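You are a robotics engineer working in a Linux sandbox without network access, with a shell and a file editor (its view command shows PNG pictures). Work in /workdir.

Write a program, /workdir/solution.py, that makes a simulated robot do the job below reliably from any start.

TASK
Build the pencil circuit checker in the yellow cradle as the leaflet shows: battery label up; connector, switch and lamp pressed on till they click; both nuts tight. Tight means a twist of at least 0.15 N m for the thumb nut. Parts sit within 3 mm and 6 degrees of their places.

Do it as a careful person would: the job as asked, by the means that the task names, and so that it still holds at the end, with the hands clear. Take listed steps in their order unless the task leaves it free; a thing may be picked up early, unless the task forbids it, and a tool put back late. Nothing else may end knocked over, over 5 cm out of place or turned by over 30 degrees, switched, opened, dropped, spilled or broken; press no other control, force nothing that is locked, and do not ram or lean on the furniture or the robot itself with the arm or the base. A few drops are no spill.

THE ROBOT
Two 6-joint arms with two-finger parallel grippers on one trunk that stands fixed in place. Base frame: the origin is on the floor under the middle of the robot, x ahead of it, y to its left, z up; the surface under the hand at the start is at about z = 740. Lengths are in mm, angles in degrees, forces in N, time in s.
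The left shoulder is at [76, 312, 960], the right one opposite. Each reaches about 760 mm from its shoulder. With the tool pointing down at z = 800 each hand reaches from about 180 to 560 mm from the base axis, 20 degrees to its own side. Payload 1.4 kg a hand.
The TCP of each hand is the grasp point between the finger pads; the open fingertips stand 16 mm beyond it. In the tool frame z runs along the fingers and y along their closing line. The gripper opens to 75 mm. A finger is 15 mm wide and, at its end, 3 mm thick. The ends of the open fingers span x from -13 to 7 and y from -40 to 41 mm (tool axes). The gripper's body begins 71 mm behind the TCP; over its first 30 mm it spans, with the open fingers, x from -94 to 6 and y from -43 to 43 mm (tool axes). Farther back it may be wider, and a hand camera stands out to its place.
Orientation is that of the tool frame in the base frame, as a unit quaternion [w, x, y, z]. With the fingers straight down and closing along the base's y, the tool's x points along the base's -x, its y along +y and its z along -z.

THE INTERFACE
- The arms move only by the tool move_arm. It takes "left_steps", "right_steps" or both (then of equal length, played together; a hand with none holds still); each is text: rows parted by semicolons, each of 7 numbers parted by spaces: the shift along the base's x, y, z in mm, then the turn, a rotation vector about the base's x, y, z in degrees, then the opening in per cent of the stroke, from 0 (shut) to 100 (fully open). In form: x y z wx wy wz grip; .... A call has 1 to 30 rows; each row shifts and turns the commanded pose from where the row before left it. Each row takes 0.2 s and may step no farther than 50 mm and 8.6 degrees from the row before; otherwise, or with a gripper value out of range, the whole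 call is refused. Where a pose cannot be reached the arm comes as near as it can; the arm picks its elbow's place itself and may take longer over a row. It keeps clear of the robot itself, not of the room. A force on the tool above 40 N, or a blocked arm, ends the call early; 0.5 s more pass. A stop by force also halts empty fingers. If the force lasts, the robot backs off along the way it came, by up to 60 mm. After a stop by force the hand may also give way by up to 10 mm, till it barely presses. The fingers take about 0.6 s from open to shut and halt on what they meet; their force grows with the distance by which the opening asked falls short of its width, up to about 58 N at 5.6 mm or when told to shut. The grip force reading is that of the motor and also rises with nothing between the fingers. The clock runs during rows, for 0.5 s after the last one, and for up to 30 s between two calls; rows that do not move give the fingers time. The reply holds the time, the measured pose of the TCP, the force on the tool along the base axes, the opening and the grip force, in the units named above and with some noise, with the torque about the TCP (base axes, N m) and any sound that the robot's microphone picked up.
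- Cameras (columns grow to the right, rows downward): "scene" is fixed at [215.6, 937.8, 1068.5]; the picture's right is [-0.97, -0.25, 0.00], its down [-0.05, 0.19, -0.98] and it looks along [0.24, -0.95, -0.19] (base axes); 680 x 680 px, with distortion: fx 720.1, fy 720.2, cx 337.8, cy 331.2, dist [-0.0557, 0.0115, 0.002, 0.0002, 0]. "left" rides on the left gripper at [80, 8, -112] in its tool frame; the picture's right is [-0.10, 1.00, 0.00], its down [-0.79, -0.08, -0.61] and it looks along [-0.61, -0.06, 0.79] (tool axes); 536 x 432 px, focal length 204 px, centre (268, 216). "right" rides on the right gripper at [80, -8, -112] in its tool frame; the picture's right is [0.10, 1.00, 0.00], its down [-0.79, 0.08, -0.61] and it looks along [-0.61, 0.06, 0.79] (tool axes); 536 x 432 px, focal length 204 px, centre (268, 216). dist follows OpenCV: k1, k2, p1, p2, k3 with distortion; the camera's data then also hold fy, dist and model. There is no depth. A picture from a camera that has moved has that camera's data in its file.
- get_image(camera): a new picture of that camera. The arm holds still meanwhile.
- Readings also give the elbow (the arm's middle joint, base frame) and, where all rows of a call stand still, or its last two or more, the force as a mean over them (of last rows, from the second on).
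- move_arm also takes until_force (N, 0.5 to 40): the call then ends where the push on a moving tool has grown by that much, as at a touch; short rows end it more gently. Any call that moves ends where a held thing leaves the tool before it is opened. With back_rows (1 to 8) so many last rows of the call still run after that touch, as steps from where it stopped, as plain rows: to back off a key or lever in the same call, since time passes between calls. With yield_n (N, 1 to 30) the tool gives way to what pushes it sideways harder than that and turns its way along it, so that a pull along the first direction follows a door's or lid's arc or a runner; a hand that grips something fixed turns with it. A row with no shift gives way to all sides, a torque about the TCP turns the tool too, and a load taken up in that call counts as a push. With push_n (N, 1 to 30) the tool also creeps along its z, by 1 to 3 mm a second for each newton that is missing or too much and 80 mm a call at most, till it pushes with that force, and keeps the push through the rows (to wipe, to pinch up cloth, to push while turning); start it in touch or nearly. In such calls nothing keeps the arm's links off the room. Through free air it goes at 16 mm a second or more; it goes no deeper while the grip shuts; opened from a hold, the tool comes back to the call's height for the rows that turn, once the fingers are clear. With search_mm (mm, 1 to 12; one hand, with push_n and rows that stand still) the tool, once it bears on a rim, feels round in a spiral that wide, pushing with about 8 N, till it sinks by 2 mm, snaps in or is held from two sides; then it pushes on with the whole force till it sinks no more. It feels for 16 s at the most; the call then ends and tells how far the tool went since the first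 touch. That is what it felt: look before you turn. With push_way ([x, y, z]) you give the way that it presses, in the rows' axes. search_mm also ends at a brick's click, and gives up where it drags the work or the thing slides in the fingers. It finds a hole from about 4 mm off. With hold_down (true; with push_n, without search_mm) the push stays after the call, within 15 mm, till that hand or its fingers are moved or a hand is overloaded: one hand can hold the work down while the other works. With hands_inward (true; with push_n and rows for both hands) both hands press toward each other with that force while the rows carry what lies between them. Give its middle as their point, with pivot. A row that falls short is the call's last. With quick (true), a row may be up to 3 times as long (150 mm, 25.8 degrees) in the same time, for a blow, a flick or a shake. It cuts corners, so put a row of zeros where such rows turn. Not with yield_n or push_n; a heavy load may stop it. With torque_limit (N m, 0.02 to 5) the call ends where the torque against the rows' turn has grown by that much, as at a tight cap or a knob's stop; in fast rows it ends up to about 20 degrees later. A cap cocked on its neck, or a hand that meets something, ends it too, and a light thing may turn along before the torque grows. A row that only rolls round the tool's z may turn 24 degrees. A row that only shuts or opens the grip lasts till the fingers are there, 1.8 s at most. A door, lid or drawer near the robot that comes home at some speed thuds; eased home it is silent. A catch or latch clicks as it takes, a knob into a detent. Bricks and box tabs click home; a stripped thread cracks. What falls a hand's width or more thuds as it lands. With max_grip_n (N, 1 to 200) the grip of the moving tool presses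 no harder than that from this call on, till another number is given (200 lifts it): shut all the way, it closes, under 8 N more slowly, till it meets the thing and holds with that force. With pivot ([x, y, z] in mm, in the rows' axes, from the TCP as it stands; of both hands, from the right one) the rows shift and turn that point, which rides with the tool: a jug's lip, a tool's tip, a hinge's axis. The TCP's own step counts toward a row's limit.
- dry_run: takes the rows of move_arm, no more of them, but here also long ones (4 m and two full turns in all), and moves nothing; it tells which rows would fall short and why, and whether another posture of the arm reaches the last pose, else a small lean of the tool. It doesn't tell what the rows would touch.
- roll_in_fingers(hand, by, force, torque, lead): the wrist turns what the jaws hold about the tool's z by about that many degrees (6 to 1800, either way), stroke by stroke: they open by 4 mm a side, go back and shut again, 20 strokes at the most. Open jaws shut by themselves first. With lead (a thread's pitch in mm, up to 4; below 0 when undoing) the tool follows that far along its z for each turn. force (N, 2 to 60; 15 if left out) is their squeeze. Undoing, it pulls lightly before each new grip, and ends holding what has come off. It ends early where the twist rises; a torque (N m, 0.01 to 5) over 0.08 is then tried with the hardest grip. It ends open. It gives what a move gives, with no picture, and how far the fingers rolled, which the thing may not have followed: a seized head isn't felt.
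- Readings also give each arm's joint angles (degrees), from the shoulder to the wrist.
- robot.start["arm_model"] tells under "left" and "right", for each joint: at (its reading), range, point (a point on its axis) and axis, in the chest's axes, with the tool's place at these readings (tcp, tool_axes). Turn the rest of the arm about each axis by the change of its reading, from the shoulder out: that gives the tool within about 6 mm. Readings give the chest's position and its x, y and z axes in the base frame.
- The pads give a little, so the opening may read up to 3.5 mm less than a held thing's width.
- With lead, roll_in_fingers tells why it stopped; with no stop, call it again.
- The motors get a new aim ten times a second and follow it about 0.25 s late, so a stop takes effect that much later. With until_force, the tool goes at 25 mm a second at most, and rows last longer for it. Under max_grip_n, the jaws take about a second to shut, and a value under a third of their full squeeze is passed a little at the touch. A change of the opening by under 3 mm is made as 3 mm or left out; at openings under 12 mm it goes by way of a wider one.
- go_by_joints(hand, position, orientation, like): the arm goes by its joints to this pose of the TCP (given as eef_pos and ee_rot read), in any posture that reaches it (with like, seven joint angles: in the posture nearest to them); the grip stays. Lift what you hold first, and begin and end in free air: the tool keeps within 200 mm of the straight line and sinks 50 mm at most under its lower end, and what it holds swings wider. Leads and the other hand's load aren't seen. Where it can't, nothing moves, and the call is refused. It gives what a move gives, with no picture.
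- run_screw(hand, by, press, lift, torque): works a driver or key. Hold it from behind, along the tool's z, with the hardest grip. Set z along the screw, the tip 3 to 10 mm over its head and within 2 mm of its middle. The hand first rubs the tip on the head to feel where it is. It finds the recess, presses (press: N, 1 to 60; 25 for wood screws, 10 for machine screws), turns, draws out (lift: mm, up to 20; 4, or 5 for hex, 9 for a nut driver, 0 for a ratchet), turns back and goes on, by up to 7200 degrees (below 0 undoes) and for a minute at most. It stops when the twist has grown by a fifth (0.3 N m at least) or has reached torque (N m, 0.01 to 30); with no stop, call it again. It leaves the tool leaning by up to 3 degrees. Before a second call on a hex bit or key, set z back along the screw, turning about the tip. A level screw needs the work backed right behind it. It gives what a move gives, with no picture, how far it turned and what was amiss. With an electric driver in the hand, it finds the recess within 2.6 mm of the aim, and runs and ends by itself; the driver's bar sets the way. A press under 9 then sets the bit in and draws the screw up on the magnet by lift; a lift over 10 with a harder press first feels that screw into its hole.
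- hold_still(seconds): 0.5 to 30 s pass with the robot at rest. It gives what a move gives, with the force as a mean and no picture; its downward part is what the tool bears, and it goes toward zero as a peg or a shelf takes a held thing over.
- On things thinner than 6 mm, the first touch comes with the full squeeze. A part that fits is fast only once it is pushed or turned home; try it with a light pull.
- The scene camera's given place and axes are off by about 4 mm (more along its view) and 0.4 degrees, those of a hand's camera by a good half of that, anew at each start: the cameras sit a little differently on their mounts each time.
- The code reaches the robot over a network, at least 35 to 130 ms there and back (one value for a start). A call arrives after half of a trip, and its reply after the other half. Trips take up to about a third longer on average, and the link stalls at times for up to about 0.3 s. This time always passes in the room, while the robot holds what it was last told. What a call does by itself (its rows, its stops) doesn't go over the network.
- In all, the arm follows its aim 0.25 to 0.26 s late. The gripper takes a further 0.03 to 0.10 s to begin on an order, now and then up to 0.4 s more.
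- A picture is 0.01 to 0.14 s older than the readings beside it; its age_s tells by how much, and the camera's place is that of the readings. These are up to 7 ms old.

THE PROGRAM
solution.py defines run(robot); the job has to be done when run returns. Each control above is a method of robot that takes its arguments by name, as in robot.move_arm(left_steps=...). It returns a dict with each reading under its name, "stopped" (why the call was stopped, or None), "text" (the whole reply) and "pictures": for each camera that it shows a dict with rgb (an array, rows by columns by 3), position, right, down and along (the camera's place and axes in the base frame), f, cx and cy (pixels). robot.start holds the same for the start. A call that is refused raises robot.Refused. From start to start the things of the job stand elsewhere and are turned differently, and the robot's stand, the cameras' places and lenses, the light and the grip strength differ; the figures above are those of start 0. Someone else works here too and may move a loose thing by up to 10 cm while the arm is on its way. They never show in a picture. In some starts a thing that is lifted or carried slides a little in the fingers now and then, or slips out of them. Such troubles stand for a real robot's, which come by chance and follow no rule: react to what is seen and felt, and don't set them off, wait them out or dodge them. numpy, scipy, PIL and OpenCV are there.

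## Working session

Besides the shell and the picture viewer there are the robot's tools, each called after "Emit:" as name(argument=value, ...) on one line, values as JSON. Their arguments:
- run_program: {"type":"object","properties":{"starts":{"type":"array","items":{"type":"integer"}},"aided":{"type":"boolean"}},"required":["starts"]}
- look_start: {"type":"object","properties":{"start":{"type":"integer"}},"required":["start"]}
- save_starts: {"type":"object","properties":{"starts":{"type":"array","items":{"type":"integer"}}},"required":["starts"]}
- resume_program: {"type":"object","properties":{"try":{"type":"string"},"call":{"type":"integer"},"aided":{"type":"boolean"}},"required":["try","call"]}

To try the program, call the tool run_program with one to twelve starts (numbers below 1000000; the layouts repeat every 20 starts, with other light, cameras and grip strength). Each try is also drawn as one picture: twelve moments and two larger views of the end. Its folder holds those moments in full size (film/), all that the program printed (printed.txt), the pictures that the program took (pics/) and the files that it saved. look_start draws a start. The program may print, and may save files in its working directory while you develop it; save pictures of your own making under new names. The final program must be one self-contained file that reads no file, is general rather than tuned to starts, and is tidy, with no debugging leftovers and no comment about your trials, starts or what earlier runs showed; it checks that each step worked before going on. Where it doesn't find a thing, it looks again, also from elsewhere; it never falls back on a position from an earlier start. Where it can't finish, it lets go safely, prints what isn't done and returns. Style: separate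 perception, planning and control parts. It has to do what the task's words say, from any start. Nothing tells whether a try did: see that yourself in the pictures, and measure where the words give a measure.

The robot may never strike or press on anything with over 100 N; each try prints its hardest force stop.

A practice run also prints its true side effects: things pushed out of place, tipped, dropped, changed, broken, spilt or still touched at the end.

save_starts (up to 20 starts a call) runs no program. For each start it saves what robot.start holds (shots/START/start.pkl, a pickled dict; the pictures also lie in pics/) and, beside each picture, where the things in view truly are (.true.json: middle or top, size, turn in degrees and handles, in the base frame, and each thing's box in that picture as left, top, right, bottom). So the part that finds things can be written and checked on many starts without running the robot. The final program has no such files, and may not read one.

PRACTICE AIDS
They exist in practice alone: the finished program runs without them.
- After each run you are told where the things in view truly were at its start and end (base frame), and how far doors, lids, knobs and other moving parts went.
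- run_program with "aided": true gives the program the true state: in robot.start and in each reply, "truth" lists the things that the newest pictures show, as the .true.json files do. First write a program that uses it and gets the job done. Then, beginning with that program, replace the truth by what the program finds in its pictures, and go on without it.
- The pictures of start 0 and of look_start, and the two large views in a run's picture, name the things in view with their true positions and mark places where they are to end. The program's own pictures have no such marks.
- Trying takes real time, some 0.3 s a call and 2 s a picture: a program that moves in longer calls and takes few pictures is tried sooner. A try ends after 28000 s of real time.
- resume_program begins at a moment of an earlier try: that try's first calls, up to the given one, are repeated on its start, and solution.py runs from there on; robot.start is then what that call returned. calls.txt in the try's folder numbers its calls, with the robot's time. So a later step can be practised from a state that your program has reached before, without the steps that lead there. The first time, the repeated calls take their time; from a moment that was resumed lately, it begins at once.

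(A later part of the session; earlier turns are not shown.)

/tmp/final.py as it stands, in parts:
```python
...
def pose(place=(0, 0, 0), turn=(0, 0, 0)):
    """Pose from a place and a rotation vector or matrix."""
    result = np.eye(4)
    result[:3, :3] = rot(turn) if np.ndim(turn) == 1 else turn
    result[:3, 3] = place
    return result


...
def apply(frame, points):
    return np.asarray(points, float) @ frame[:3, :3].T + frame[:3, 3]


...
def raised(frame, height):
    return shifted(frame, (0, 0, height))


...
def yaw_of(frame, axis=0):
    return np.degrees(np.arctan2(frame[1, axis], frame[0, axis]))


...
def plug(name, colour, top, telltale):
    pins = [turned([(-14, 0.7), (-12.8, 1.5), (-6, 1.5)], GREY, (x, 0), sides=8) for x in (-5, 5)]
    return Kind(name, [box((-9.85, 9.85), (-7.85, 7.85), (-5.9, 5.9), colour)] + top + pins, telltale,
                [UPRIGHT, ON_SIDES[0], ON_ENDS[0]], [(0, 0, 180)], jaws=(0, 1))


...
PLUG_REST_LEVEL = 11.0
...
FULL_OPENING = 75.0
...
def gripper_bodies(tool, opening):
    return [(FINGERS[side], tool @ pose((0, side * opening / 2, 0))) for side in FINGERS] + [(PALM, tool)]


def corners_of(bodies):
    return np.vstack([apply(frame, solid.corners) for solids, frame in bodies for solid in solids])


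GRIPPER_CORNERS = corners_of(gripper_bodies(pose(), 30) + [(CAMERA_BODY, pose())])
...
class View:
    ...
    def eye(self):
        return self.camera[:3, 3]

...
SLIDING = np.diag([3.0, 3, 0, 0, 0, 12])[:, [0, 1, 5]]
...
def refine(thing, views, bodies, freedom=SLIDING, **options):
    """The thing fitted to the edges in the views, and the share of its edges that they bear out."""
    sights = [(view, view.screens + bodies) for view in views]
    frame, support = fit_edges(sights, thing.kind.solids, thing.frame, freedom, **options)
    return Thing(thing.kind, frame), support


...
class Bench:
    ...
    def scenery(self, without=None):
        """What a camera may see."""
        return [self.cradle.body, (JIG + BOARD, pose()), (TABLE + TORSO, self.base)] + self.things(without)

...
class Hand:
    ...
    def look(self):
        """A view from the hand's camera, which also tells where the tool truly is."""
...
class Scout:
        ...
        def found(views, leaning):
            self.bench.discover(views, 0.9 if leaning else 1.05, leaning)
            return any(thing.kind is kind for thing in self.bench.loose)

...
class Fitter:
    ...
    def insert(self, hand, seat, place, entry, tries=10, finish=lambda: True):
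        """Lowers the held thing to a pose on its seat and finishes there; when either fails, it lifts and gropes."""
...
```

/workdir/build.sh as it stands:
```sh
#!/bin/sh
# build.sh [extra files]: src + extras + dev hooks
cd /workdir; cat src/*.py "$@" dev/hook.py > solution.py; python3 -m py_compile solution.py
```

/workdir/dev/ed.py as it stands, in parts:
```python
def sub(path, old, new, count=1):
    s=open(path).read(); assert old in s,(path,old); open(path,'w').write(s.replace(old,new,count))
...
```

```bash
cd /workdir && wc -l src/*.py && cat src/i_job.py
```

```text
   142 src/a_geom.py
   198 src/b_models.py
   168 src/c_view.py
   168 src/d_mat.py
   249 src/e_find.py
   101 src/e_world.py
   130 src/f_arm.py
   323 src/g_plan.py
   215 src/h_hand.py
   565 src/i_job.py
  2259 total

# ======================================================================================
# Control: looking around
# ======================================================================================


class Scout:
    """Takes the hands' cameras to where they can see, and keeps the bench up to date."""

    def __init__(self, hands, bench, planner):
        self.hands, self.bench, self.planner = hands, bench, planner

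    def look_at(self, place, distance, swings=(0,), hands=None):
        """Views of a place from so many degrees round it, as far as a hand can get them."""
        views = []
        for swing in swings:
            if vantage := self.planner.vantage(np.array(place, float), distance, swing, hands):
                hand, tool = vantage
                hand.travel(tool, FULL_OPENING)
                views.append(hand.look())
        return views

    def glimpses(self, pictures):
        """Rough places of the cradle in the base frame: from the pictures at hand, then from new ones."""
        def sight(picture):
            return sight_cradle(View(picture), TABLE_IN_BASE - TABLE_LEVEL)

        yield max((sight(pictures[hand.side]) for hand in self.hands), key=lambda sighting: sighting[1])[0]
        yield sight(pictures["scene"])[0]
        for hand in self.hands:
            hand.travel(hand.calibration.base @ pointing_down((380, 0, 980), 0, 20))
            yield sight(hand.photograph())[0]

    def get_bearings(self, hand, middle):
        """Tries to tie a hand's readings to the mat, given roughly where the cradle is in the base frame."""
        for back, height in ((50, 105), (80, 130), (20, 90)):
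            hand.calibration = Calibration(hand.kinematics, pose(CRADLE_MIDDLE - middle))
            hand.tool = hand.calibration.true_pose(hand.angles)
            hand.travel(self.planner.lookout(hand, back, height), FULL_OPENING)
            shots = [(hand.photograph(), hand.opening)]
            hand.set_opening(30)
            shots.append((hand.photograph(), hand.opening))
            hand.mount = measure_mount(shots, nominal_mount(hand.side))
            view = View(shots[0][0], hand.tool @ hand.mount)
            register(view)
            view.screens = gripper_bodies(view.camera @ inv(hand.mount), FULL_OPENING)
            miscount = cradle_shift(view) if view.registered else None
            note('bearings', hand.side, view.registered, miscount, hand.mount[:3, 3], hand.angles)  #D
            if miscount is not None:
                hand.tool = shifted(view.camera, -miscount) @ inv(hand.mount)
                hand.calibration.learn(hand.angles, hand.tool)
                self.bench.base = hand.calibration.stand
                return True
        return False

    def sweep(self, hand, swing=0):
        """Views of the half of the board on a hand's side."""
        side, views = np.sign(hand.shoulder[1]), []
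        for x, y in ((-70, 30), (-70, 160), (-70, 280), (85, 280), (85, 160), (85, 30)):
            with contextlib.suppress(Trouble):
                views += self.look_at((x, side * y, 0), 225, [swing], [hand])
        return views

    def survey(self, pictures):
        """Finds the mat with each hand, and the parts on it."""
        middles, views = self.glimpses(pictures), []
        for hand in reversed(self.hands):
            for middle in middles:
                with contextlib.suppress(Trouble):
                    if middle is not None and self.get_bearings(hand, middle):
                        break
            else:
                raise Trouble("the cradle and the mat could not be made out")
            known = np.r_[apply(inv(self.bench.base), CRADLE_MIDDLE)[:2], middle[2]]
            middles = itertools.chain([known], self.glimpses(pictures))
            views += self.sweep(hand)
        self.bench.discover(views, 1.05)

    def examine(self, thing):
        """Finds a doubtful thing anew from close by."""
        if views := self.look_at(thing.place, 170, (35, 0, -35)):
            self.bench.forget(thing)
            self.bench.discover(views, 0.9, leaning=True, hints=[thing])
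        confirmed = {other for other in self.bench.loose if norm(other.place - thing.place) < 20}
        self.bench.doubtful -= confirmed
        self.bench.examined |= confirmed
        if not confirmed:
            self.bench.mirages.append(thing)

    def search(self, kind):
        """Looks for a missing part: where it was last seen first, then all over the board."""
        def found(views, leaning):
            self.bench.discover(views, 0.9 if leaning else 1.05, leaning)
            return any(thing.kind is kind for thing in self.bench.loose)

        for swing in (30, -30):
            place = self.bench.last_seen.get(kind)
            if place is not None and found(self.look_at(place * (1, 1, 0), 210, (swing, 0, -swing)), True):
                return
            for hand in sorted(self.hands, key=lambda hand: hand.parked):
                if found(self.sweep(hand, swing), swing < 0):
                    return
        self.bench.mirages.clear()
        raise Trouble(f"no {kind.name} is to be found")

    def inspect(self):
        """Strikes off the fitted parts that two looks at the cradle do not show."""
        gone = self.bench.fitted
        for swing in (0, 40):
            gone = self.bench.vanished(gone, self.look_at(CRADLE_MIDDLE, 180, [swing])) if gone else []
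        for thing in gone:
            self.bench.forget(thing)


# ======================================================================================
# Control: handling the parts
# ======================================================================================

TIGHT = 0.35            # N m, by the motors' reading
RUNNING_GRIP = 12.0     # N; a nut that has come home slips in so light a grip
SNAPPING_GRIP = 45.0
PINCH_OPENING = 65.0    # just fits between the cradle's posts, which guide the fingers
SNAPPED_SPAN = 57.2     # the opening with battery and connector home in that grip
FULL_GRIP = 200.0
NUT_OPENING = 33.0
FREE_IN_JAWS = np.array([1, 0, 1, 0, 1, 0])     # the shifts and turns that closing jaws do not set right
PINS_IN = 3.0           # a plug that is less than this above its place sticks in its holes
PINS_OUT = ((12.5, 5.7), (20, PINS_IN))         # one that stays so far above it under such a push is beside them


class Fitter:
    """The skills of a hand, each guided by its camera."""

    def __init__(self, bench, planner):
        self.bench, self.planner = bench, planner

    def recheck(self, thing, view, least_merit):
        """Brings a loose thing's pose up to date; it is trouble if it is not where it was."""
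        _, colouring, support, seen = rated(thing, [view], self.bench.scenery(thing))
        note('   recheck', step_between(thing.frame, seen.frame)[[0, 1, 5]], '%.2f %.2f' % (support, colouring))  #D
        if colouring + support < least_merit:
            self.bench.forget(thing)
            raise Trouble(f"the {thing.kind.name} is not where it was")
        thing.frame = seen.frame

    def reach_round(self, hand, thing, grip):
        """Brings the open fingers down round a loose thing."""
        for attempt in range(6):
            hand.move(thing.frame @ grip.tool, touching=True)
            self.recheck(thing, hand.look(), 0.6)
            miss = step_between(hand.tool, thing.frame @ grip.tool)
            note('   at grip', miss)  #D
            if norm(miss[:3] @ hand.tool[:3, :3] * (1, 0.7, 1)) < 1.3 + 0.3 * attempt:
                return
            if miss[2] < (-4.5 if attempt else -7.5):
                break
            hand.aim = moved(hand.aim, -0.6 * miss)
        self.bench.doubtful.add(thing)
        raise Trouble(f"the fingers do not get down round the {thing.kind.name}")

    def pick(self, thing, transfer):
        hand, grip = transfer.hand, transfer.grip
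        thing.frame = transfer.source
        above = corners_of([thing.body])[:, 2].max() - thing.place[2] + 9
        hand.travel(raised(thing.frame @ grip.tool, above + 18), transfer.opening)
        view = hand.look()
        self.recheck(thing, view, 0.9)
        if self.bench.belies(view, thing):
            raise Trouble(f"the {thing.kind.name} lies otherwise than it seemed")
        hand.approach(raised(thing.frame @ grip.tool, above))
        self.recheck(thing, hand.look(), 0.75)
        self.reach_round(hand, thing, grip)
        self.bench.forget(thing)
        hand.set_opening(max(grip.width - 8, 0), pace=3, max_grip_n=FULL_GRIP)
        if not hand.spans(grip.width):
            crosswise = Thing(thing.kind, moved(thing.frame, np.array([0, 0, 0, 0, 0, 90])))
            if hand.spans(np.ptp(corners_of([crosswise.body]) @ (thing.frame @ grip.tool)[:3, 1])):
                self.bench.loose.append(crosswise)
                self.bench.examined.add(crosswise)
            raise Trouble(f"the fingers missed the {thing.kind.name}")
        view = hand.look()
        askew = step_between(inv(grip.tool), inv(hand.tool) @ thing.frame)
        thing.frame = hand.tool @ moved(inv(grip.tool), askew * FREE_IN_JAWS)
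        seen = refine(thing, [view], self.bench.scenery())[0]
        if thing.kind is PENCIL:
            note('   unflush', step_between(inv(grip.tool), inv(hand.tool) @ seen.frame))  #D
            seen = flush(seen, view, self.bench.scenery())
        hand.held = Thing(thing.kind, inv(hand.tool) @ seen.frame)
        note('   gripped', step_between(inv(grip.tool), hand.held.frame), 'before', askew)  #D

    def watch(self, hand, seat=None):
        """The pose of the held thing, or of the empty tool, from a new picture.  A seat is measured too."""
        view = hand.look()
        if not hand.held:
            return hand.tool
        thing = Thing(hand.held.kind, hand.load)
        seen = refine_held(thing, view, self.bench.scenery(), hand.tool[:3, :3])
        slide = step_between(thing.frame, seen.frame)
        note('   watch', seen.place, 'in hand', slide)  #D
        if slide[2] > -1.2 and norm(slide[:3]) < 2.5 and norm(slide[3:]) < 2:
            seen.frame = moved(thing.frame, slide * (0.3, 0.3, 0.15, 0.3, 0.3, 0.3))
        hand.held.frame = inv(hand.tool) @ seen.frame
        if seat:
            others = self.bench.things(seat) + [seen.body]
            found, support = refine(seat, [view], others, SLIDING / 10, reaches=(2, 1.5))
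            seat.frame = moved(seat.frame, 0.6 * step_between(seat.frame, found.frame))
            note('   seat', found.place, '%.2f %.2f' % (yaw_of(found.frame), support))  #D
        return seen.frame

    def carry(self, hand, target, seat=None):
        hand.travel(hand.placing(target))
        self.watch(hand, seat)
        self.bench.base = hand.calibration.stand

    def line_up(self, hand, seat, place):
        """Brings the held thing, in free air, to a pose in the frame of its seat."""
        for attempt in range(5):
            hand.approach(hand.placing(seat.frame @ place), 0.5 if attempt else 0.8)
            miss = step_between(self.watch(hand, seat), seat.frame @ place)
            note('   line up', miss)  #D
            if norm(miss[:2]) < 0.45 + 0.1 * attempt and abs(miss[2]) < 1.5 and norm(miss[3:]) < 1.5:
                return
        if norm(miss[:2]) > 3 or abs(miss[2]) > 6:
            raise Trouble("the hand does not come to rest where it should")

    def sink(self, hand, target, height, lead, lag):
        """Lowers the held thing to a pose from so far above it, aiming off by a lead against its drift.

        Returns None, or the height at which it stuck, having stayed behind by more than the lag.
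        """
        bias, corners = np.r_[lead, 0, 0, 0], hand.held.kind.corners if hand.held else np.zeros((1, 3))
        for level in np.linspace(height, -1, int((height + 1) / 5.5) + 2)[1:]:
            wanted = raised(target, level)
            for lower in (functools.partial(hand.move, pace=3.0, touching=True), hand.tap):
                lower(hand.placing(moved(wanted, bias)))
                seen = self.watch(hand)
                miss, above = step_between(seen, wanted), apply(seen - wanted, corners)[:, 2].max()
                note('   lowered', '%.1f' % level, miss, '%.1f' % above)  #D
                if above < lag:
                    break
            if above >= lag or norm(miss[:2]) > 5:
                return max(level + above, 0.0)
            bias += 0.4 * miss * (1, 1, 0, 1, 1, 1)
        return None if norm(miss[:2]) < 1.4 or (hand.held and hand.held.kind in ON_STUDS) else 0.0

    def insert(self, hand, seat, place, entry, tries=10, finish=lambda: True):
        """Lowers the held thing to a pose on its seat and finishes there; when either fails, it lifts and gropes."""
        snags, lead = [], np.zeros(3)
        while len(snags) < tries:
            spot = shifted(place, likeliest_shift(apply(seat.frame, place[:3, 3]), snags) @ seat.frame[:3, :3])
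            aim = shifted(spot, lead @ seat.frame[:3, :3])
            if snags:
                hand.move(hand.placing(raised(seat.frame @ aim, entry + 3)), touching=True)
            self.line_up(hand, seat, raised(aim, entry + 2.5))
            stuck = self.sink(hand, seat.frame @ spot, entry + 2.5, lead, min(3.2 + 0.2 * len(snags), 4.4))
            if stuck is None and finish():
                return
            entry = entry if stuck is None else stuck
            snags.append(hand.load[:3, 3])
            lead = np.clip(lead + 0.5 * (apply(seat.frame, spot[:3, 3]) - snags[-1]), -2, 2) * (1, 1, 0)
            note('  CAUGHT at', stuck and round(stuck, 1), 'spot', (spot - place)[:2, 3], 'landed', (snags[-1] - apply(seat.frame, place[:3, 3]))[:2], 'lead', lead[:2])  #D
        raise Snag("it keeps catching on the way down")

    def press(self, hand, goal, way, most):
        """Pushes the held thing toward its goal, harder and harder, and tells how far short of it it stays."""
        target, bias = hand.placing(goal), np.zeros(6)
        for force in np.arange(2.5, most + 1, 2.5):
            home = hand.clicked
            hand.lean(moved(target, bias), force * way)
            sighted = hand.look().registered
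            miss = step_between(hand.load, goal)
            note('   press', force, miss)  #D
            short = miss[:3] @ way
            blocked = any(force >= enough and short > gap for enough, gap in PINS_OUT)
            if home or blocked or (hand.held.kind is PENCIL and short < 0.5):
                break
            miss[:3] -= short * way
            bias += 0.6 * miss * sighted
        if hand.held.kind is not PENCIL:
            hand.move(shifted(target, way * ((hand.tool - target)[:3, 3] @ way)), touching=True)
            self.watch(hand)
        return short

    def let_go(self, hand):
        if hand.held:
            self.bench.last_seen[hand.held.kind] = hand.load[:3, 3]
        hand.release(self.planner.release_opening(hand) if hand.gripping else hand.asked_opening)
        hand.move(raised(hand.tool, 30))

    def lay_down(self, hand, destination):
        """Puts the held thing on the mat or on a rest."""
        rests = (rest for rest in self.bench.rests if norm((rest.place - destination[:3, 3])[:2]) < 12)
        seat = next(rests, Thing(CRADLE, pose()))
        place = inv(seat.frame) @ destination
        self.carry(hand, raised(destination, 22))
        with contextlib.suppress(Snag):
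            self.insert(hand, seat, place, 9, tries=3)
        self.let_go(hand)

    def fit(self, hand, step, turn):
        """Puts the held part, so turned, in its place, and sees that it has stayed there."""
        seat, part = step.seat, step.part
        goal = inv(seat.frame) @ pose(step.goal[:3, 3], turn)
        start, entry = shifted(goal, step.rest), step.entry - step.rest[2]

        def push_home():
            short = self.press(hand, seat.frame @ goal, -unit(step.rest), step.push) if step.push else 0.0
            return part.kind not in PLUGS or hand.clicked or short < PINS_IN

        self.carry(hand, raised(seat.frame @ start, entry + 12), seat)
        hand.clicked = False
        try:
            self.insert(hand, seat, start, entry, finish=push_home)
        except Trouble:
            if not (hand.gripping and step.admits(hand.load) and (hand.clicked or part.kind is NUT)):
                raise       # unless the part has taken hold, and would lift the cradle with it
        due = seat.frame @ (goal if step.push else start)
        part.frame = pose((*hand.load[:2, 3], due[2, 3]), due[:3, :3])
        self.let_go(hand)
        view = hand.look()
        self.bench.fitted.append(part)
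        for thing in [seat] * (seat.kind is BATTERY) + [part] * (part.kind not in (NUT, *PLUGS)):
            thing.frame = refine(thing, [view], self.bench.scenery(thing))[0].frame
        note('  FITTED', step.name, step_between(due, part.frame), hand.clicked)  #D
        snapped = hand.clicked and part.kind in (CONNECTOR, *PLUGS)
        if not snapped and (self.bench.vanished([part], [view]) or not step.admits(part.frame)):
            self.bench.forget(part)
            raise Trouble("it has not stayed in its place")
        step.fast = snapped

    def squeeze(self):
        """Presses battery and connector together between the fingers, and tells whether they went home."""
        cradle = self.bench.cradle
        pinch = self.planner.pinch(apply(cradle.frame, BETWEEN_POSTS))
        if not pinch:
            raise Trouble("no hand can squeeze it on")
        hand, tool = pinch
        hand.travel(raised(tool, 32), FULL_OPENING)
        hand.look()
        hand.set_opening(PINCH_OPENING)
        note('  pinch', hand.side, tool[:3, 2], tool[:3, 0])  #D
        hand.clicked = False
        with contextlib.suppress(Trouble):
            self.insert(hand, cradle, inv(cradle.frame) @ tool, 13.5, tries=1)
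            hand.send([STILL] * 4, 0, touching=True, max_grip_n=SNAPPING_GRIP)
        span = hand.opening
        hand.release(PINCH_OPENING - 3)
        hand.move(raised(hand.tool, 30))
        return hand.clicked or abs(span - SNAPPED_SPAN) < 0.7

    def square_up(self, step):
        """Takes the connector by its ends where it stands, and sets it against the terminals again."""
        step.part.frame = step.seat.frame @ CONNECTOR_AT_BATTERY
        if transfer := self.planner.straight_in(step.part, step):
            hand, grip, tool = transfer.hand, transfer.grip, transfer.source @ transfer.grip.tool
            hand.travel(raised(tool, 32), transfer.opening)
            hand.look()
            self.line_up(hand, step.seat, inv(step.seat.frame) @ raised(tool, 15))
            hand.move(tool, touching=True)
            hand.set_opening(grip.width - 8, pace=3, max_grip_n=FULL_GRIP)
            if hand.spans(grip.width):
                hand.held = Thing(CONNECTOR, inv(grip.tool))
                self.press(hand, step.goal, -unit(step.rest), step.push)
            self.let_go(hand)

    def snap_on(self, step):
        """Gets the connector to click home by a squeeze, as the board would slide away from a push."""
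        battery, connector = step.seat, step.part
        for attempt in range(5):
            if attempt:
                self.square_up(step)
            battery.frame = self.bench.cradle.frame @ BATTERY_AT_WALL
            if self.squeeze():
                connector.frame = battery.frame @ CONNECTOR_ON_BATTERY
                return
        self.bench.reject(connector)
        raise Trouble("it does not click home")

    def straddle(self, hand, nut, grip):
        """Centres the open fingers on a nut on its stud, and measures how high it sits."""
        for _ in range(3):
            seen, support = refine(nut, [hand.look()], self.bench.scenery(nut), np.eye(6)[:, 2:3] * 2)
            nut.frame = moved(nut.frame, 0.6 * step_between(nut.frame, seen.frame))
            miss = step_between(hand.tool, pose(nut.place) @ grip)
            note('   straddle %.1f' % seen.place[2], miss, '%.2f' % support)  #D
            if norm(miss[:3]) < 2.0:
                return
            hand.move(pose(nut.place) @ grip, heed=0.5)

    @staticmethod
    def spin(hand, path):
        """Runs a nut down in a light grip, and tells whether it met resistance."""
        hand.send([STILL] * 2, 0, touching=True, max_grip_n=RUNNING_GRIP)
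        return hand.move(*path, turn=25.5, quick=True, touching=True, torque_limit=0.1)

    @staticmethod
    def wrench(hand, path):
        """Turns a nut bit by bit in a hard grip, and tells whether it got tight."""
        hand.send([STILL] * 2, 0, touching=True, max_grip_n=FULL_GRIP)
        twists = [0.0, 0.0]
        for tool in path:
            hand.move(tool, touching=True)
            twists.append(hand.torque[2])
            if np.mean(twists[-3:]) > TIGHT:
                return True
        return False

    def tighten(self, nut, goal):
        """Screws a nut down its stud, stroke by stroke, till it is tight."""
        nut.frame = pose((*goal[:2, 3], nut.place[2]))
        strokes = self.planner.strokes(nut)
        if not strokes:
            raise Trouble("no hand can turn it")
        hand, grip, sweep = strokes
        pace = min(24.0, 3.5 / max(norm(grip[:2, 2]), 0.01))
        angles = np.linspace(0, sweep, int(sweep / pace) + 2)
        note('  strokes', hand.side, grip[:3, 2], sweep)  #D

        def at(angle, lead=THREAD_PITCH):
            return raised(pose(nut.place, (0, 0, -angle)), -lead * angle / 360) @ grip

        hand.travel(raised(at(0), 18), NUT_OPENING)
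        hand.look()
        hand.move(at(0))
        home = False
        for _ in range(int(3600 / sweep)):
            self.straddle(hand, nut, grip)
            if home and self.wrench(hand, map(at, np.arange(3, min(sweep, 75), 3))):
                hand.release(NUT_OPENING)
                hand.move(raised(hand.tool, 25))
                return
            home = not home and self.spin(hand, map(at, angles[1:])) and nut.place[2] < goal[2, 3] + 2.5
            reached = np.argmin([norm(rot_vector(inv(at(angle)) @ hand.tool)) for angle in angles])
            nut.frame = raised(nut.frame, -THREAD_PITCH * angles[reached] / 360)
            hand.release(NUT_OPENING)
            hand.move(*(at(angle, 0) for angle in angles[reached::-1]), turn=25.5, quick=True, heed=0.5)
        raise Trouble("it does not get tight")


# ======================================================================================
# Control: the job
# ======================================================================================

MOST_EFFORTS = 12


class Job:
    def __init__(self, robot):
        self.hands = left, right = Hand(robot, "left"), Hand(robot, "right")
        left.partner, right.partner = right, left
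        self.bench = Bench()
        self.planner = Planner(self.hands, self.bench)
        self.scout = Scout(self.hands, self.bench, self.planner)
        self.fitter = Fitter(self.bench, self.planner)
        self.steps = leaflet(self.bench.cradle)
        self.transfer = None

    def undone(self):
        return [step for step in self.steps
                if step.part not in self.bench.fitted or (step.part.kind in (CONNECTOR, NUT) and not step.fast)]

    def carry_out(self, thing, transfer, step):
        """Takes a part, and fits it or lays it down to be taken anew."""
        self.transfer = transfer
        self.fitter.pick(thing, transfer)
        if transfer.final:
            self.fitter.fit(transfer.hand, step, transfer.destination[:3, :3])
        else:
            self.fitter.lay_down(transfer.hand, transfer.destination)
            self.bench.discover(self.scout.look_at(transfer.destination[:3, 3], 190, hands=[transfer.hand]), 1.05)

    def adopt(self, thing, step):
        """Counts a part as fitted that has been found lying in its place."""
        self.bench.forget(thing)
        self.bench.fitted.append(step.part)
        step.part.frame, step.fast = thing.frame, False

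    def clear_room(self):
        """Moves the parts away that the pencils would come to lie over."""
        room = Obstacles([(PENCIL_ROOM, self.bench.cradle.frame)])

        def in_the_way(thing):
            return thing.kind is not PENCIL and thing in self.bench.loose and room.clearance([thing.body], 1) < 1

        for thing in filter(in_the_way, list(self.bench.doubtful)):
            self.scout.examine(thing)
        for thing in filter(in_the_way, list(self.bench.loose)):
            step = next(step for step in self.undone() if step.part.kind is thing.kind)
            if transfer := self.planner.by_way_of_mat(thing, step):
                self.carry_out(thing, transfer, step)

    def fetch(self, step):
        """Does the next thing that brings a step's part nearer to its place."""
        kind = step.part.kind
        if kind is PENCIL:
            self.clear_room()
        if not any(thing.kind is kind for thing in self.bench.loose):
            self.scout.search(kind)
        things = [thing for thing in self.bench.loose if thing.kind is kind]
        for plan, thing in itertools.product((self.planner.straight_in, self.planner.by_way_of_mat), things):
            if thing in self.bench.doubtful:
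                return self.scout.examine(thing)
            if kind not in PLUGS and thing is not self.bench.misfit and step.admits(thing.frame):
                return self.adopt(thing, step)
            if transfer := plan(thing, step):
                return self.carry_out(thing, transfer, step)
        for thing in things:
            self.bench.distrust(thing)
        raise Trouble("no hand can take it")

    def advance(self, step):
        if step.part not in self.bench.fitted:
            return self.fetch(step)
        if step.part.kind is NUT:
            self.fitter.tighten(step.part, step.goal)
        else:
            self.fitter.snap_on(step)
        step.fast = True

    def recover(self):
        """Frees the working hand, putting back what it still holds, and sees what is left in the cradle."""
        for hand in self.hands:
            if not hand.parked:
                hand.failures.append(hand.tool)
            for place in [self.planner.refuge(hand), self.transfer.source] if hand.held else []:
                with contextlib.suppress(Trouble):
                    if place is not None and hand.held and hand.gripping:
                        self.fitter.lay_down(hand, place)
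            if hand.held or hand.touching:
                with contextlib.suppress(Trouble):
                    self.fitter.let_go(hand)
        with contextlib.suppress(Trouble):
            self.scout.inspect()

    def build(self):
        efforts = collections.Counter()
        while undone := self.undone():
            step = undone[0]
            efforts[step] += 1
            if efforts[step] > MOST_EFFORTS:
                raise Trouble(f"the {step.name} could not be fitted")
            note('STEP', step.name)  #D
            try:
                self.advance(step)
                if not self.undone():
                    self.scout.inspect()
            except Trouble as trouble:
                print(f"{step.name}: {trouble}")
                self.recover()

    def withdraw(self):
        for hand in self.hands:
            with contextlib.suppress(Trouble):
                hand.park()


def run(robot):
    job = Job(robot)
    try:
        job.scout.survey(robot.start["pictures"])
        job.build()
        print("The circuit checker is built.")
    except Trouble as trouble:
        print(f"Stopped: {trouble}.  Not done:", ", ".join(step.name for step in job.undone()))
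    job.withdraw()
```

```bash
cd /workdir && cat src/e_world.py src/h_hand.py
```

```text
class Bench:
    """What is known to be where.

    doubtful: loose things that want a closer look.
    examined, mirages: things that such a look did and did not bear out.
    misfit: a part that lies in its place but has to be put there anew.
    """

    def __init__(self):
        self.base = pose()
        self.cradle = Thing(CRADLE, pose())
        self.loose, self.fitted, self.rests = [], [], []
        self.doubtful, self.examined, self.mirages = set(), set(), []
        self.last_seen, self.misfit = {}, None

    def things(self, without=None):
        return [thing.body for thing in self.loose + self.fitted + self.rests if thing is not without]

    def scenery(self, without=None):
        """What a camera may see."""
        return [self.cradle.body, (JIG + BOARD, pose()), (TABLE + TORSO, self.base)] + self.things(without)

    def obstacles(self, without=None):
        """What stands above the mat."""
        return [self.cradle.body, (JIG + KEEP_OUT, pose()), (TORSO, self.base)] + self.things(without)

    def missing(self):
        """The kinds of which a part has not been found."""
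        known = [thing.kind for thing in self.loose + self.fitted]
        return [kind for kind, count in KIT.items() if known.count(kind) < count]

    def forget(self, thing):
        (self.loose if thing in self.loose else self.fitted).remove(thing)
        self.last_seen[thing.kind] = thing.place

    def reject(self, part):
        self.forget(part)
        self.misfit = Thing(part.kind, part.frame)
        self.loose.append(self.misfit)

    def distrust(self, thing):
        """Asks for a closer look at a thing or, if it has had one, takes it for a mirage."""
        if thing in self.examined:
            self.forget(thing)
            self.mirages.append(thing)
        else:
            self.doubtful.add(thing)

    def vanished(self, things, views):
        """Those of the things that should show in the views but do not."""
        weights = [(thing, *weigh(thing, views, self.scenery(thing))) for thing in things]
        note('   weights', *['%s %.2f/%.0f' % (thing.kind.name[:3], gain / (due + 1), due) for thing, gain, due in weights])  #D
        return [thing for thing, gain, due in weights if due > 250 and gain < 0.1 * due]

    def belies(self, view, thing):
        """Whether a view casts doubt on how a loose thing lies or, for an examined one, plainly corrects it."""
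        fit = rated(thing, [view], self.scenery(thing))
        best = polished(fit, [view], self.scenery(thing))
        one, other = fit.thing, best.thing
        if thing.kind.angle_between(one.frame, other.frame) < 16 and norm(one.place - other.place) < 2.5:
            return False
        if thing not in self.examined:
            self.doubtful.add(thing)
        elif best.score > 1.5 * fit.score:
            thing.frame = other.frame
        return thing in self.doubtful or thing.frame is other.frame

    def suspect(self, thing):
        """Whether a thing may be the dark beyond the table's edge, or shows where one was wrongly seen before."""
        off_board = np.any(np.abs(thing.place[:2]) > MAT_HALF - 6)
        if thing.kind.telltale == BLACK and off_board and apply(inv(self.base), thing.place)[0] < TABLE_EDGE + 5:
            return True
        return any(other.kind is thing.kind and norm(other.place - thing.place) < 15 for other in self.mirages)

    def hang_up(self, plug, views):
        """Measures a plug anew if it stands in a rest, where its pins do not reach the mat."""
        rests = [rest for rest in self.rests if rest.kind is PLUG_REST and norm((rest.place - plug.place)[:2]) < 9]
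        if rests and plug.frame[2, 2] > 0.99:
            plug.frame = raised(plug.frame, PLUG_REST_LEVEL - apply(plug.frame, plug.kind.solids[0].corners)[:, 2].min())
            plug.frame = refine(plug, best_views(plug, views, 3), self.scenery(plug))[0].frame
            note('   hung up', plug.place)  #D

    def discover(self, views, least_merit, leaning=False, hints=()):
        """Drops the loose parts that the views show to be gone, and adds the missing ones that they show."""
        for thing in self.vanished(self.loose, views):
            self.forget(thing)
        rests = [] if self.rests else [PENCIL_REST, PLUG_REST]
        for merit, thing in find_things(views, self.missing() + rests, self.scenery(), leaning, hints):
            thing.kind in rests or note('   found', thing.kind.name, '%.2f' % merit, thing.place, thing.frame[2, :3], '%.0f' % yaw_of(thing.frame))  #D
            if merit < (SURE_MERIT if self.suspect(thing) else least_merit):
                continue
            if thing.kind in rests and support_level(thing.place) == 0:
                self.rests.append(thing)
            if thing.kind in self.missing():
                self.loose.append(thing)
                if thing.kind in PLUGS:
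                    self.hang_up(thing, views)
                if merit < SURE_MERIT:
                    self.doubtful.add(thing)


# ======================================================================================
# Control: one hand
# ======================================================================================

TRAVEL_LEVEL = 58.0
JOINT_STIFFNESS = np.radians([150, 350, 300, 20, 14, 10]) * 1000     # N mm per degree
JOINT_SLACK = np.array([0.7, 0, 0, 0, 1.0, 1.0])                     # play and friction that no weight takes up
ROW_GRAIN = np.repeat([0.1, 0.01], 3)                                # the robot rounds its rows to this
STILL = np.zeros(6)


class Trouble(Exception):
    """A step did not go as it should."""


class Slip(Trouble):
    """A thing has left the fingers."""


class Snag(Trouble):
    """A thing that is lowered has come to rest short of its place."""


class Hand:
    """Moves one arm in terms of the true pose of its tool, which it keeps track of.

    tool: the true pose.  reading: the pose that the motors tell, in the base frame.
    aim: the reading that the arm would settle at if nothing held it back.
    held: the thing in the fingers, in the tool's frame.
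    clicked: whether a click has been heard since this was last cleared.
    failures: poses at which something has gone wrong.
    """

    def __init__(self, robot, side):
        self.robot, self.side = robot, side
        self.kinematics = Kinematics(robot.start, side)
        self.calibration = Calibration(self.kinematics, pose((0, 0, TABLE_LEVEL - TABLE_IN_BASE)))
        self.mount = nominal_mount(side)
        self.angles = np.zeros(6)
        self.held, self.touching, self.parked, self.clicked = None, False, False, False
        self.partner, self.failures = None, []
        self._read(robot.start)
        self.aim, self.asked_opening = self.reading, self.opening

    def _listen(self, reply):
        self.clicked |= any(sound in str(reply.get("heard")) for sound in ("snap", "click"))

    def _read(self, reply):
        self.reply = reply
        self.opening = reply[self.side + "_gripper_width"]
        self.grip_force = reply[self.side + "_grip_force"]
        self.torque = np.array(reply[self.side + "_ft_torque"])
        self._listen(reply)
        turn = Rotation.from_quat(np.roll(reply[self.side + "_ee_rot"], -1)).as_matrix()
        self.reading = pose(reply[self.side + "_eef_pos"], turn)
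        angles = self.kinematics.solve(self.reading)
        self.calibration.stir(angles - self.angles)
        self.angles, self.tool = angles, self.calibration.true_pose(angles)

    @property
    def shoulder(self):
        return apply(self.calibration.base, self.kinematics.points[0])

    @property
    def gripping(self):
        return self.opening > self.asked_opening + 2.5

    @property
    def load(self):
        """The pose of the held thing, or else of the tool itself."""
        return self.tool @ self.held.frame if self.held else self.tool

    def spans(self, width):
        """Whether the opening is that of a firm grip on something so wide."""
        return -3.8 < self.opening - width < 1.5

    def spare(self, tools):
        return self.calibration.spare(tools)

    def placing(self, frame):
        """The tool's pose that gives the held thing, or else the tool itself, that pose."""
        return frame @ inv(self.held.frame) if self.held else frame

    def photograph(self):
        reply = self.robot.get_image(camera=self.side)
        self._listen(reply)
        return reply["pictures"][self.side]

    def look(self):
        """A view from the hand's camera, which also tells where the tool truly is."""
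        view = View(self.photograph())
        view.camera = self.tool @ self.mount
        register(view)
        if view.registered:
            self.tool = view.camera @ inv(self.mount)
            if not self.touching:
                self.calibration.learn(self.angles, self.tool)
        view.screens = gripper_bodies(self.tool, self.opening)
        return view

    def send(self, steps, openings=None, touching=False, heed=1.0, **options):
        """Runs rows of steps in the base frame and tells whether a torque limit ended them.

        heed: the share of what a free arm ends off its aim that is taken to last, not to be chance.
        """
        steps = np.diff(np.round(np.cumsum([STILL, *steps], axis=0) / ROW_GRAIN), axis=0) * ROW_GRAIN
        openings = np.clip(np.broadcast_to(self.asked_opening if openings is None else openings, len(steps)),
                           0, FULL_OPENING)
        rows = [" ".join(f"{value:.2f}" for value in (*step, 100 * opening / FULL_OPENING))
                for step, opening in zip(steps, openings)]
        for first in range(0, len(rows), 30):
            try:
                self._read(self.robot.move_arm(**{self.side + "_steps": "; ".join(rows[first:first + 30])}, **options))
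            except self.robot.Refused as refusal:
                self.aim = self.reading
                raise Trouble(f"a move was refused: {refusal}") from refusal
            stopped = self.reply["stopped"] or next((key for key in self.reply if "out of reach" in key), None)
            if stopped:
                break
        aim = self.reading if stopped else functools.reduce(moved, steps, self.aim)
        self.aim = aim if touching else moved(aim, heed * step_between(aim, self.reading))
        self.asked_opening, self.touching = openings[-1], touching
        if stopped and not any(word in stopped for word in ("torque", "twist")):
            raise (Slip if "left the tool" in stopped else Trouble)(stopped)
        return bool(stopped)

    def steps_through(self, postures, pace, turn=8.4):
        """The rows that lead through sets of joint angles."""
        postures = list(postures)
        if self.kinematics.spare(postures[-1]) < -5:
            raise Trouble("the arm does not reach")
        readings = [self.aim] + [self.kinematics.chain(angles)[0] for angles in postures]
        steps = []
        for before, after in zip(readings, readings[1:]):
            step = step_between(before, after)
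            count = int(max(norm(step[:3]) / pace, norm(step[3:]) / turn)) + 1
            steps += [step / count] * count
        return steps

    def move(self, *tools, pace=8.0, turn=8.4, **options):
        """Goes through poses near by.  The robot also stops where a thing that was let go stays behind."""
        try:
            return self.send(self.steps_through(map(self.calibration.solve, tools), pace, turn) + [STILL], **options)
        except Slip:
            if self.held or self.gripping:
                raise
            return self.move(tools[-1], pace=pace, turn=turn, **options)

    def approach(self, target, heed=1.0):
        """Comes down to a pose near by with a dying sway, which leaves the joints in the middle of their slack."""
        angles = self.calibration.solve(target)
        above = self.calibration.solve(raised(target, 8)) - angles
        heights, sways = (1, 1, 1, 1, 0.8, 0.6, 0.4, 0.2, 0, 0), (1, -0.75, 0.6, -0.48, 0.38, -0.3, 0.22, -0.1, 0, 0)
        self.send(self.steps_through(angles + np.outer(heights, above) + np.outer(sways, JOINT_SLACK), 20), heed=heed)

    def tap(self, target):
        """Dips below a pose and back, just far enough to overcome the friction in the joints."""
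        depth = (norm((target[:3, 3] - self.shoulder)[:2]) / 280) ** 2
        self.move(raised(target, -depth), raised(target, -depth), target, touching=True)

    def travel(self, target, opening=None):
        """Sends the other hand out of the way and goes to a pose."""
        self.partner.park()
        self.parked = False
        self._fly(target, opening)

    def park(self):
        if not self.parked:
            self._fly(self.calibration.base @ pointing_down((260, 430 if self.side == "left" else -430, 960)), None)
            self.parked = True

    def _fly(self, target, opening):
        """Goes up, across and down to a pose, and sets the opening once it is up."""
        swing = self.calibration.solve(target) - self.angles
        way = target[:3, 3] - self.tool[:3, 3]
        outline = np.vstack([GRIPPER_CORNERS, corners_of([self.held.body] if self.held else gripper_bodies(pose(), 75))])
        count = int(max(norm(way) / 30, np.abs(swing).max() / 5.5)) + 2
        path = []
        for share in (1 - np.cos(np.linspace(0, np.pi, count))) / 2:
            turn = self.calibration.true_pose(self.angles + share * swing)[:3, :3]
            waypoint = pose(self.tool[:3, 3] + share * way, turn)
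            path.append(raised(waypoint, max(0.0, TRAVEL_LEVEL - apply(waypoint, outline)[:, 2].min())))
        rise = path[0][2, 3] - self.tool[2, 3]
        ascent = [raised(self.tool, height) for height in (2, 6, 14, 26, 40) if height < rise] + path[:int(rise > 10)]
        descent = path[-1:] * int(path[-1][2, 3] > target[2, 3] + 5) + [target, target]
        steps = self.steps_through(map(self.calibration.solve, ascent + path + descent), pace=48.0)
        openings = np.full(len(steps), self.asked_opening if opening is None else opening)
        openings[:len(ascent)] = self.asked_opening
        self.send(steps, openings)

    def set_opening(self, opening, pace=FULL_OPENING, **options):
        count = max(1, int(abs(opening - self.asked_opening) / pace))
        openings = np.r_[np.linspace(self.asked_opening, opening, count + 1)[1:], opening]
        self.send([STILL] * (count + 1), openings, self.touching, **options)

    def release(self, opening):
        """Opens the fingers: farther if they still squeeze something, less far if they wedge between things."""
        self.held, gripped = None, self.opening
        for wider in (opening, opening + 4, opening + 8):
            with contextlib.suppress(Slip):
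                self.set_opening(wider)
                if self.opening < wider - 2.5:
                    self.set_opening(max(self.opening - 3, (gripped + self.opening) / 2))
                if self.grip_force < 3 or self.opening < wider - 1:
                    return

    def lean(self, target, force):
        """Winds up the soft joints so that the tool, held at a pose, pushes with a force."""
        angles = self.calibration.solve(target)
        reading, points, axes = self.kinematics.chain(angles)
        tips = apply(reading, (0, 0, FINGER_TIP - 3))
        windup = np.cross(axes, tips - points) @ force / JOINT_STIFFNESS
        self.send(self.steps_through([angles + windup], 5.0) + [STILL] * 2, touching=True)
```

```bash
cd /workdir && grep -n "cost\[free\]" -B8 -A4 src/g_plan.py; grep -n "def sight_cradle" -A22 src/d_mat.py; cat dev/ed.py; cat dev/hook.py
```

```text
138-        lowest = (tools[free][:, 2, :3] @ GRIPPER_CORNERS.T - margins).min(1) + tools[free][:, 2, 3]
139-        free[free] = lowest > np.broadcast_to(floors, free.shape)[free]
140-        tools = tools[free]
141-        lifted = pose((0, 0, 45)) @ tools
142-        lean = np.degrees(np.arccos(np.minimum(-tools[:, 2, 2], 1)))
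143-        for hand, cost in zip(self.hands, costs):
144-            spare = np.minimum(hand.spare(tools), hand.spare(lifted))
145-            away = np.linalg.norm(tools[:, :2, 3] - hand.shoulder[:2], axis=1)
146:            cost[free] = np.where(spare > 3, 40 / np.maximum(spare, 1) + lean / 10 + (lean / 18) ** 2 + away / 150, np.inf)
147-        return costs
148-
149-    def holds(self, kind, frames):
150-        """The awkwardness of each hand's each grip on a part at each of these poses: [pose, hand, grip]."""
122:def sight_cradle(view, level):
123-    """The middle of the largest yellow patch on the mat and its size in pixels."""
124-    yellow = cv2.morphologyEx(np.uint8(view.colours == YELLOW), cv2.MORPH_CLOSE, np.ones((3, 3)))
125-    count, labels, stats, _ = cv2.connectedComponentsWithStats(yellow)
126-    for label in 1 + np.argsort(-stats[1:, cv2.CC_STAT_AREA])[:8]:
127-        patch = labels == label
128-        around = cv2.dilate(np.uint8(patch), np.ones((15, 15))) > patch
129-        places = view.on_plane(np.argwhere(patch)[:, ::-1], level + CRADLE_MIDDLE[2])
130-        if np.mean(view.colours[around] == GREEN) > 0.2 and 15 < norm(places.std(0)) < 90:
131-            return np.median(places, 0), patch.sum()
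132-    return None, 0
133-
134-
135-def nominal_mount(side):
136-    """The pose of a hand's camera in its tool frame, as drawn."""
137-    sign = 1 if side == "left" else -1
138-    return pose((79.5, 7.8 * sign, -112.3), rot((0, 0, 90 + 5.58 * sign)) @ rot((-37.72, 0, 0)))
139-
140-
141-def measure_mount(shots, mount):
142-    """Corrects the camera's place on the hand by the fingers' outline in (picture, opening) shots."""
143-    outlines = []
144-    for picture, opening in shots:
def sub(path, old, new, count=1):
    s=open(path).read(); assert old in s,(path,old); open(path,'w').write(s.replace(old,new,count))
def between(path, start, end, new):
    s=open(path).read(); i=s.index(start); j=s.index(end,i) if end else len(s); open(path,'w').write(s[:i]+new+s[j:])
G,M,V,D,F,W,A,P,H,J=('/workdir/src/'+n+'.py' for n in 'a_geom b_models c_view d_mat e_find e_world f_arm g_plan h_hand i_job'.split())


# ---------------- dev hooks
import pickle as _pk, time as _time, traceback as _tb
np.set_printoptions(suppress=True,linewidth=200,precision=2)
_say=print; _trace=open('trace.txt','w')
def note(*a): _say(*a,file=_trace,flush=True)
def print(*a): note(*a); _say(*a)
LOG=[]; _STD=('eef_pos','ee_rot','ft_force','ft_torque','gripper_width','grip_force','joint angles','elbow','mean force')
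class _Robot:
    def __init__(s,r): s.r=r; s.start=r.start; s.Refused=r.Refused; s.n=0; s.t0=_time.time(); s.truth=r.start.get('truth')
    def __getattr__(s,name):
        def call(**kw):
            rep=getattr(s.r,name)(**kw); s.n+=1
            if 'truth' in rep: s.truth=rep['truth']
            if name=='get_image' and (rep.get('heard') or 'snap' in rep['text']): note('  #%d PICTURE heard'%s.n,rep.get('heard'))
            if name!='get_image':
                if rep['t']>globals().get('TMAX',2100): raise RuntimeError('dev time guard')
                side='left' if 'left_steps' in kw or kw.get('hand')=='left' else 'right'
                rows=np.array([[float(x) for x in r.split()] for r in kw[side+'_steps'].split(';')]) if name=='move_arm' else np.zeros((1,7))
                extra={k:v for k,v in rep.items() if not k.endswith(_STD) and k not in ('text','t','pictures','truth','chest position','chest axes') and 'joints allow' not in k and v is not None}
                note('  #%d t=%.0f/%.0f'%(s.n,rep['t'],_time.time()-s.t0),side[0],name if name!='move_arm' else len(rows),rows[:,:6].sum(0).round(1),'g%.0f'%(rows[-1,6]*.75),{k:v for k,v in kw.items() if 'steps' not in k} or '','F',rep.get(side+'_mean force',rep[side+'_ft_force']),'T',rep[side+'_ft_torque'],'w',rep[side+'_gripper_width'],rep[side+'_grip_force'],extra or '')
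                LOG.append(dict(kind='move',n=s.n,side=side,kw=kw,reply={k:v for k,v in rep.items() if k!='pictures'}))
            return rep
        return call
_look=Hand.look
def _logged_look(self):
    before=self.tool; v=_look(self)
    LOG.append(dict(kind='view',n=self.robot.n,side=self.side,camera=v.camera,registered=v.registered,tool=self.tool,opening=self.opening,truth=self.robot.truth,angles=self.angles,held=self.held and (self.held.kind.name,self.held.frame)))
    e=step_between(before,self.tool)
    note('  #%d look'%self.robot.n,self.tool[:3,3].round(1),'off',e.round(1),'' if v.registered else 'NOT REGISTERED')
    return v
Hand.look=_logged_look
_run=run
def run(robot):
    try: _run(_Robot(robot))
    finally: _pk.dump(LOG,open('log.pkl','wb'))
```

```bash
cd /workdir && cat > /tmp/e.py <<'E'
import sys; sys.path.insert(0,'dev')
from ed import *
sub(W,"""            plug.frame = raised(plug.frame, PLUG_REST_LEVEL - apply(plug.frame, plug.kind.solids[0].corners)[:, 2].min())
""","""            underside = apply(plug.frame, plug.kind.solids[0].corners)[:, 2].min()
            plug.frame = raised(plug.frame, PLUG_REST_LEVEL - underside)
""")
sub(P,"""            cost[free] = np.where(spare > 3, 40 / np.maximum(spare, 1) + lean / 10 + (lean / 18) ** 2 + away / 150, np.inf)
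""","""            strain = 40 / np.maximum(spare, 1) + lean / 10 + (lean / 18) ** 2 + away / 150
            cost[free] = np.where(spare > 3, strain, np.inf)
""")
sub(H,"""        outline = np.vstack([GRIPPER_CORNERS, corners_of([self.held.body] if self.held else gripper_bodies(pose(), 75))])
""","""        bodies = [self.held.body] if self.held else gripper_bodies(pose(), FULL_OPENING)
        outline = np.vstack([GRIPPER_CORNERS, corners_of(bodies)])
""")
sub(D,"count, labels, stats, _ = cv2.connectedComponentsWithStats(yellow)","_, labels, stats, _ = cv2.connectedComponentsWithStats(yellow)")
sub(J,"found, support = refine(seat, [view], others, SLIDING / 10, reaches=(2, 1.5))","found = refine(seat, [view], others, SLIDING / 10, reaches=(2, 1.5))[0]")
sub(J,"'%.2f %.2f' % (yaw_of(found.frame), support))","'%.2f' % yaw_of(found.frame))")
sub(J,"seen, support = refine(nut, [hand.look()], self.bench.scenery(nut), np.eye(6)[:, 2:3] * 2)","seen = refine(nut, [hand.look()], self.bench.scenery(nut), np.eye(6)[:, 2:3] * 2)[0]")
sub(J,"miss, '%.2f' % support)  #D","miss)  #D")
E
python3 /tmp/e.py; grep -n "^FULL_OPENING" src/*.py; ./final.sh
```

```text
src/b_models.py:153:FULL_OPENING = 75.0
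2244 lines
undefined []
unused []
unused attr set()
```

```bash
cd /workdir && ./build.sh
```

```text
(no output)
```

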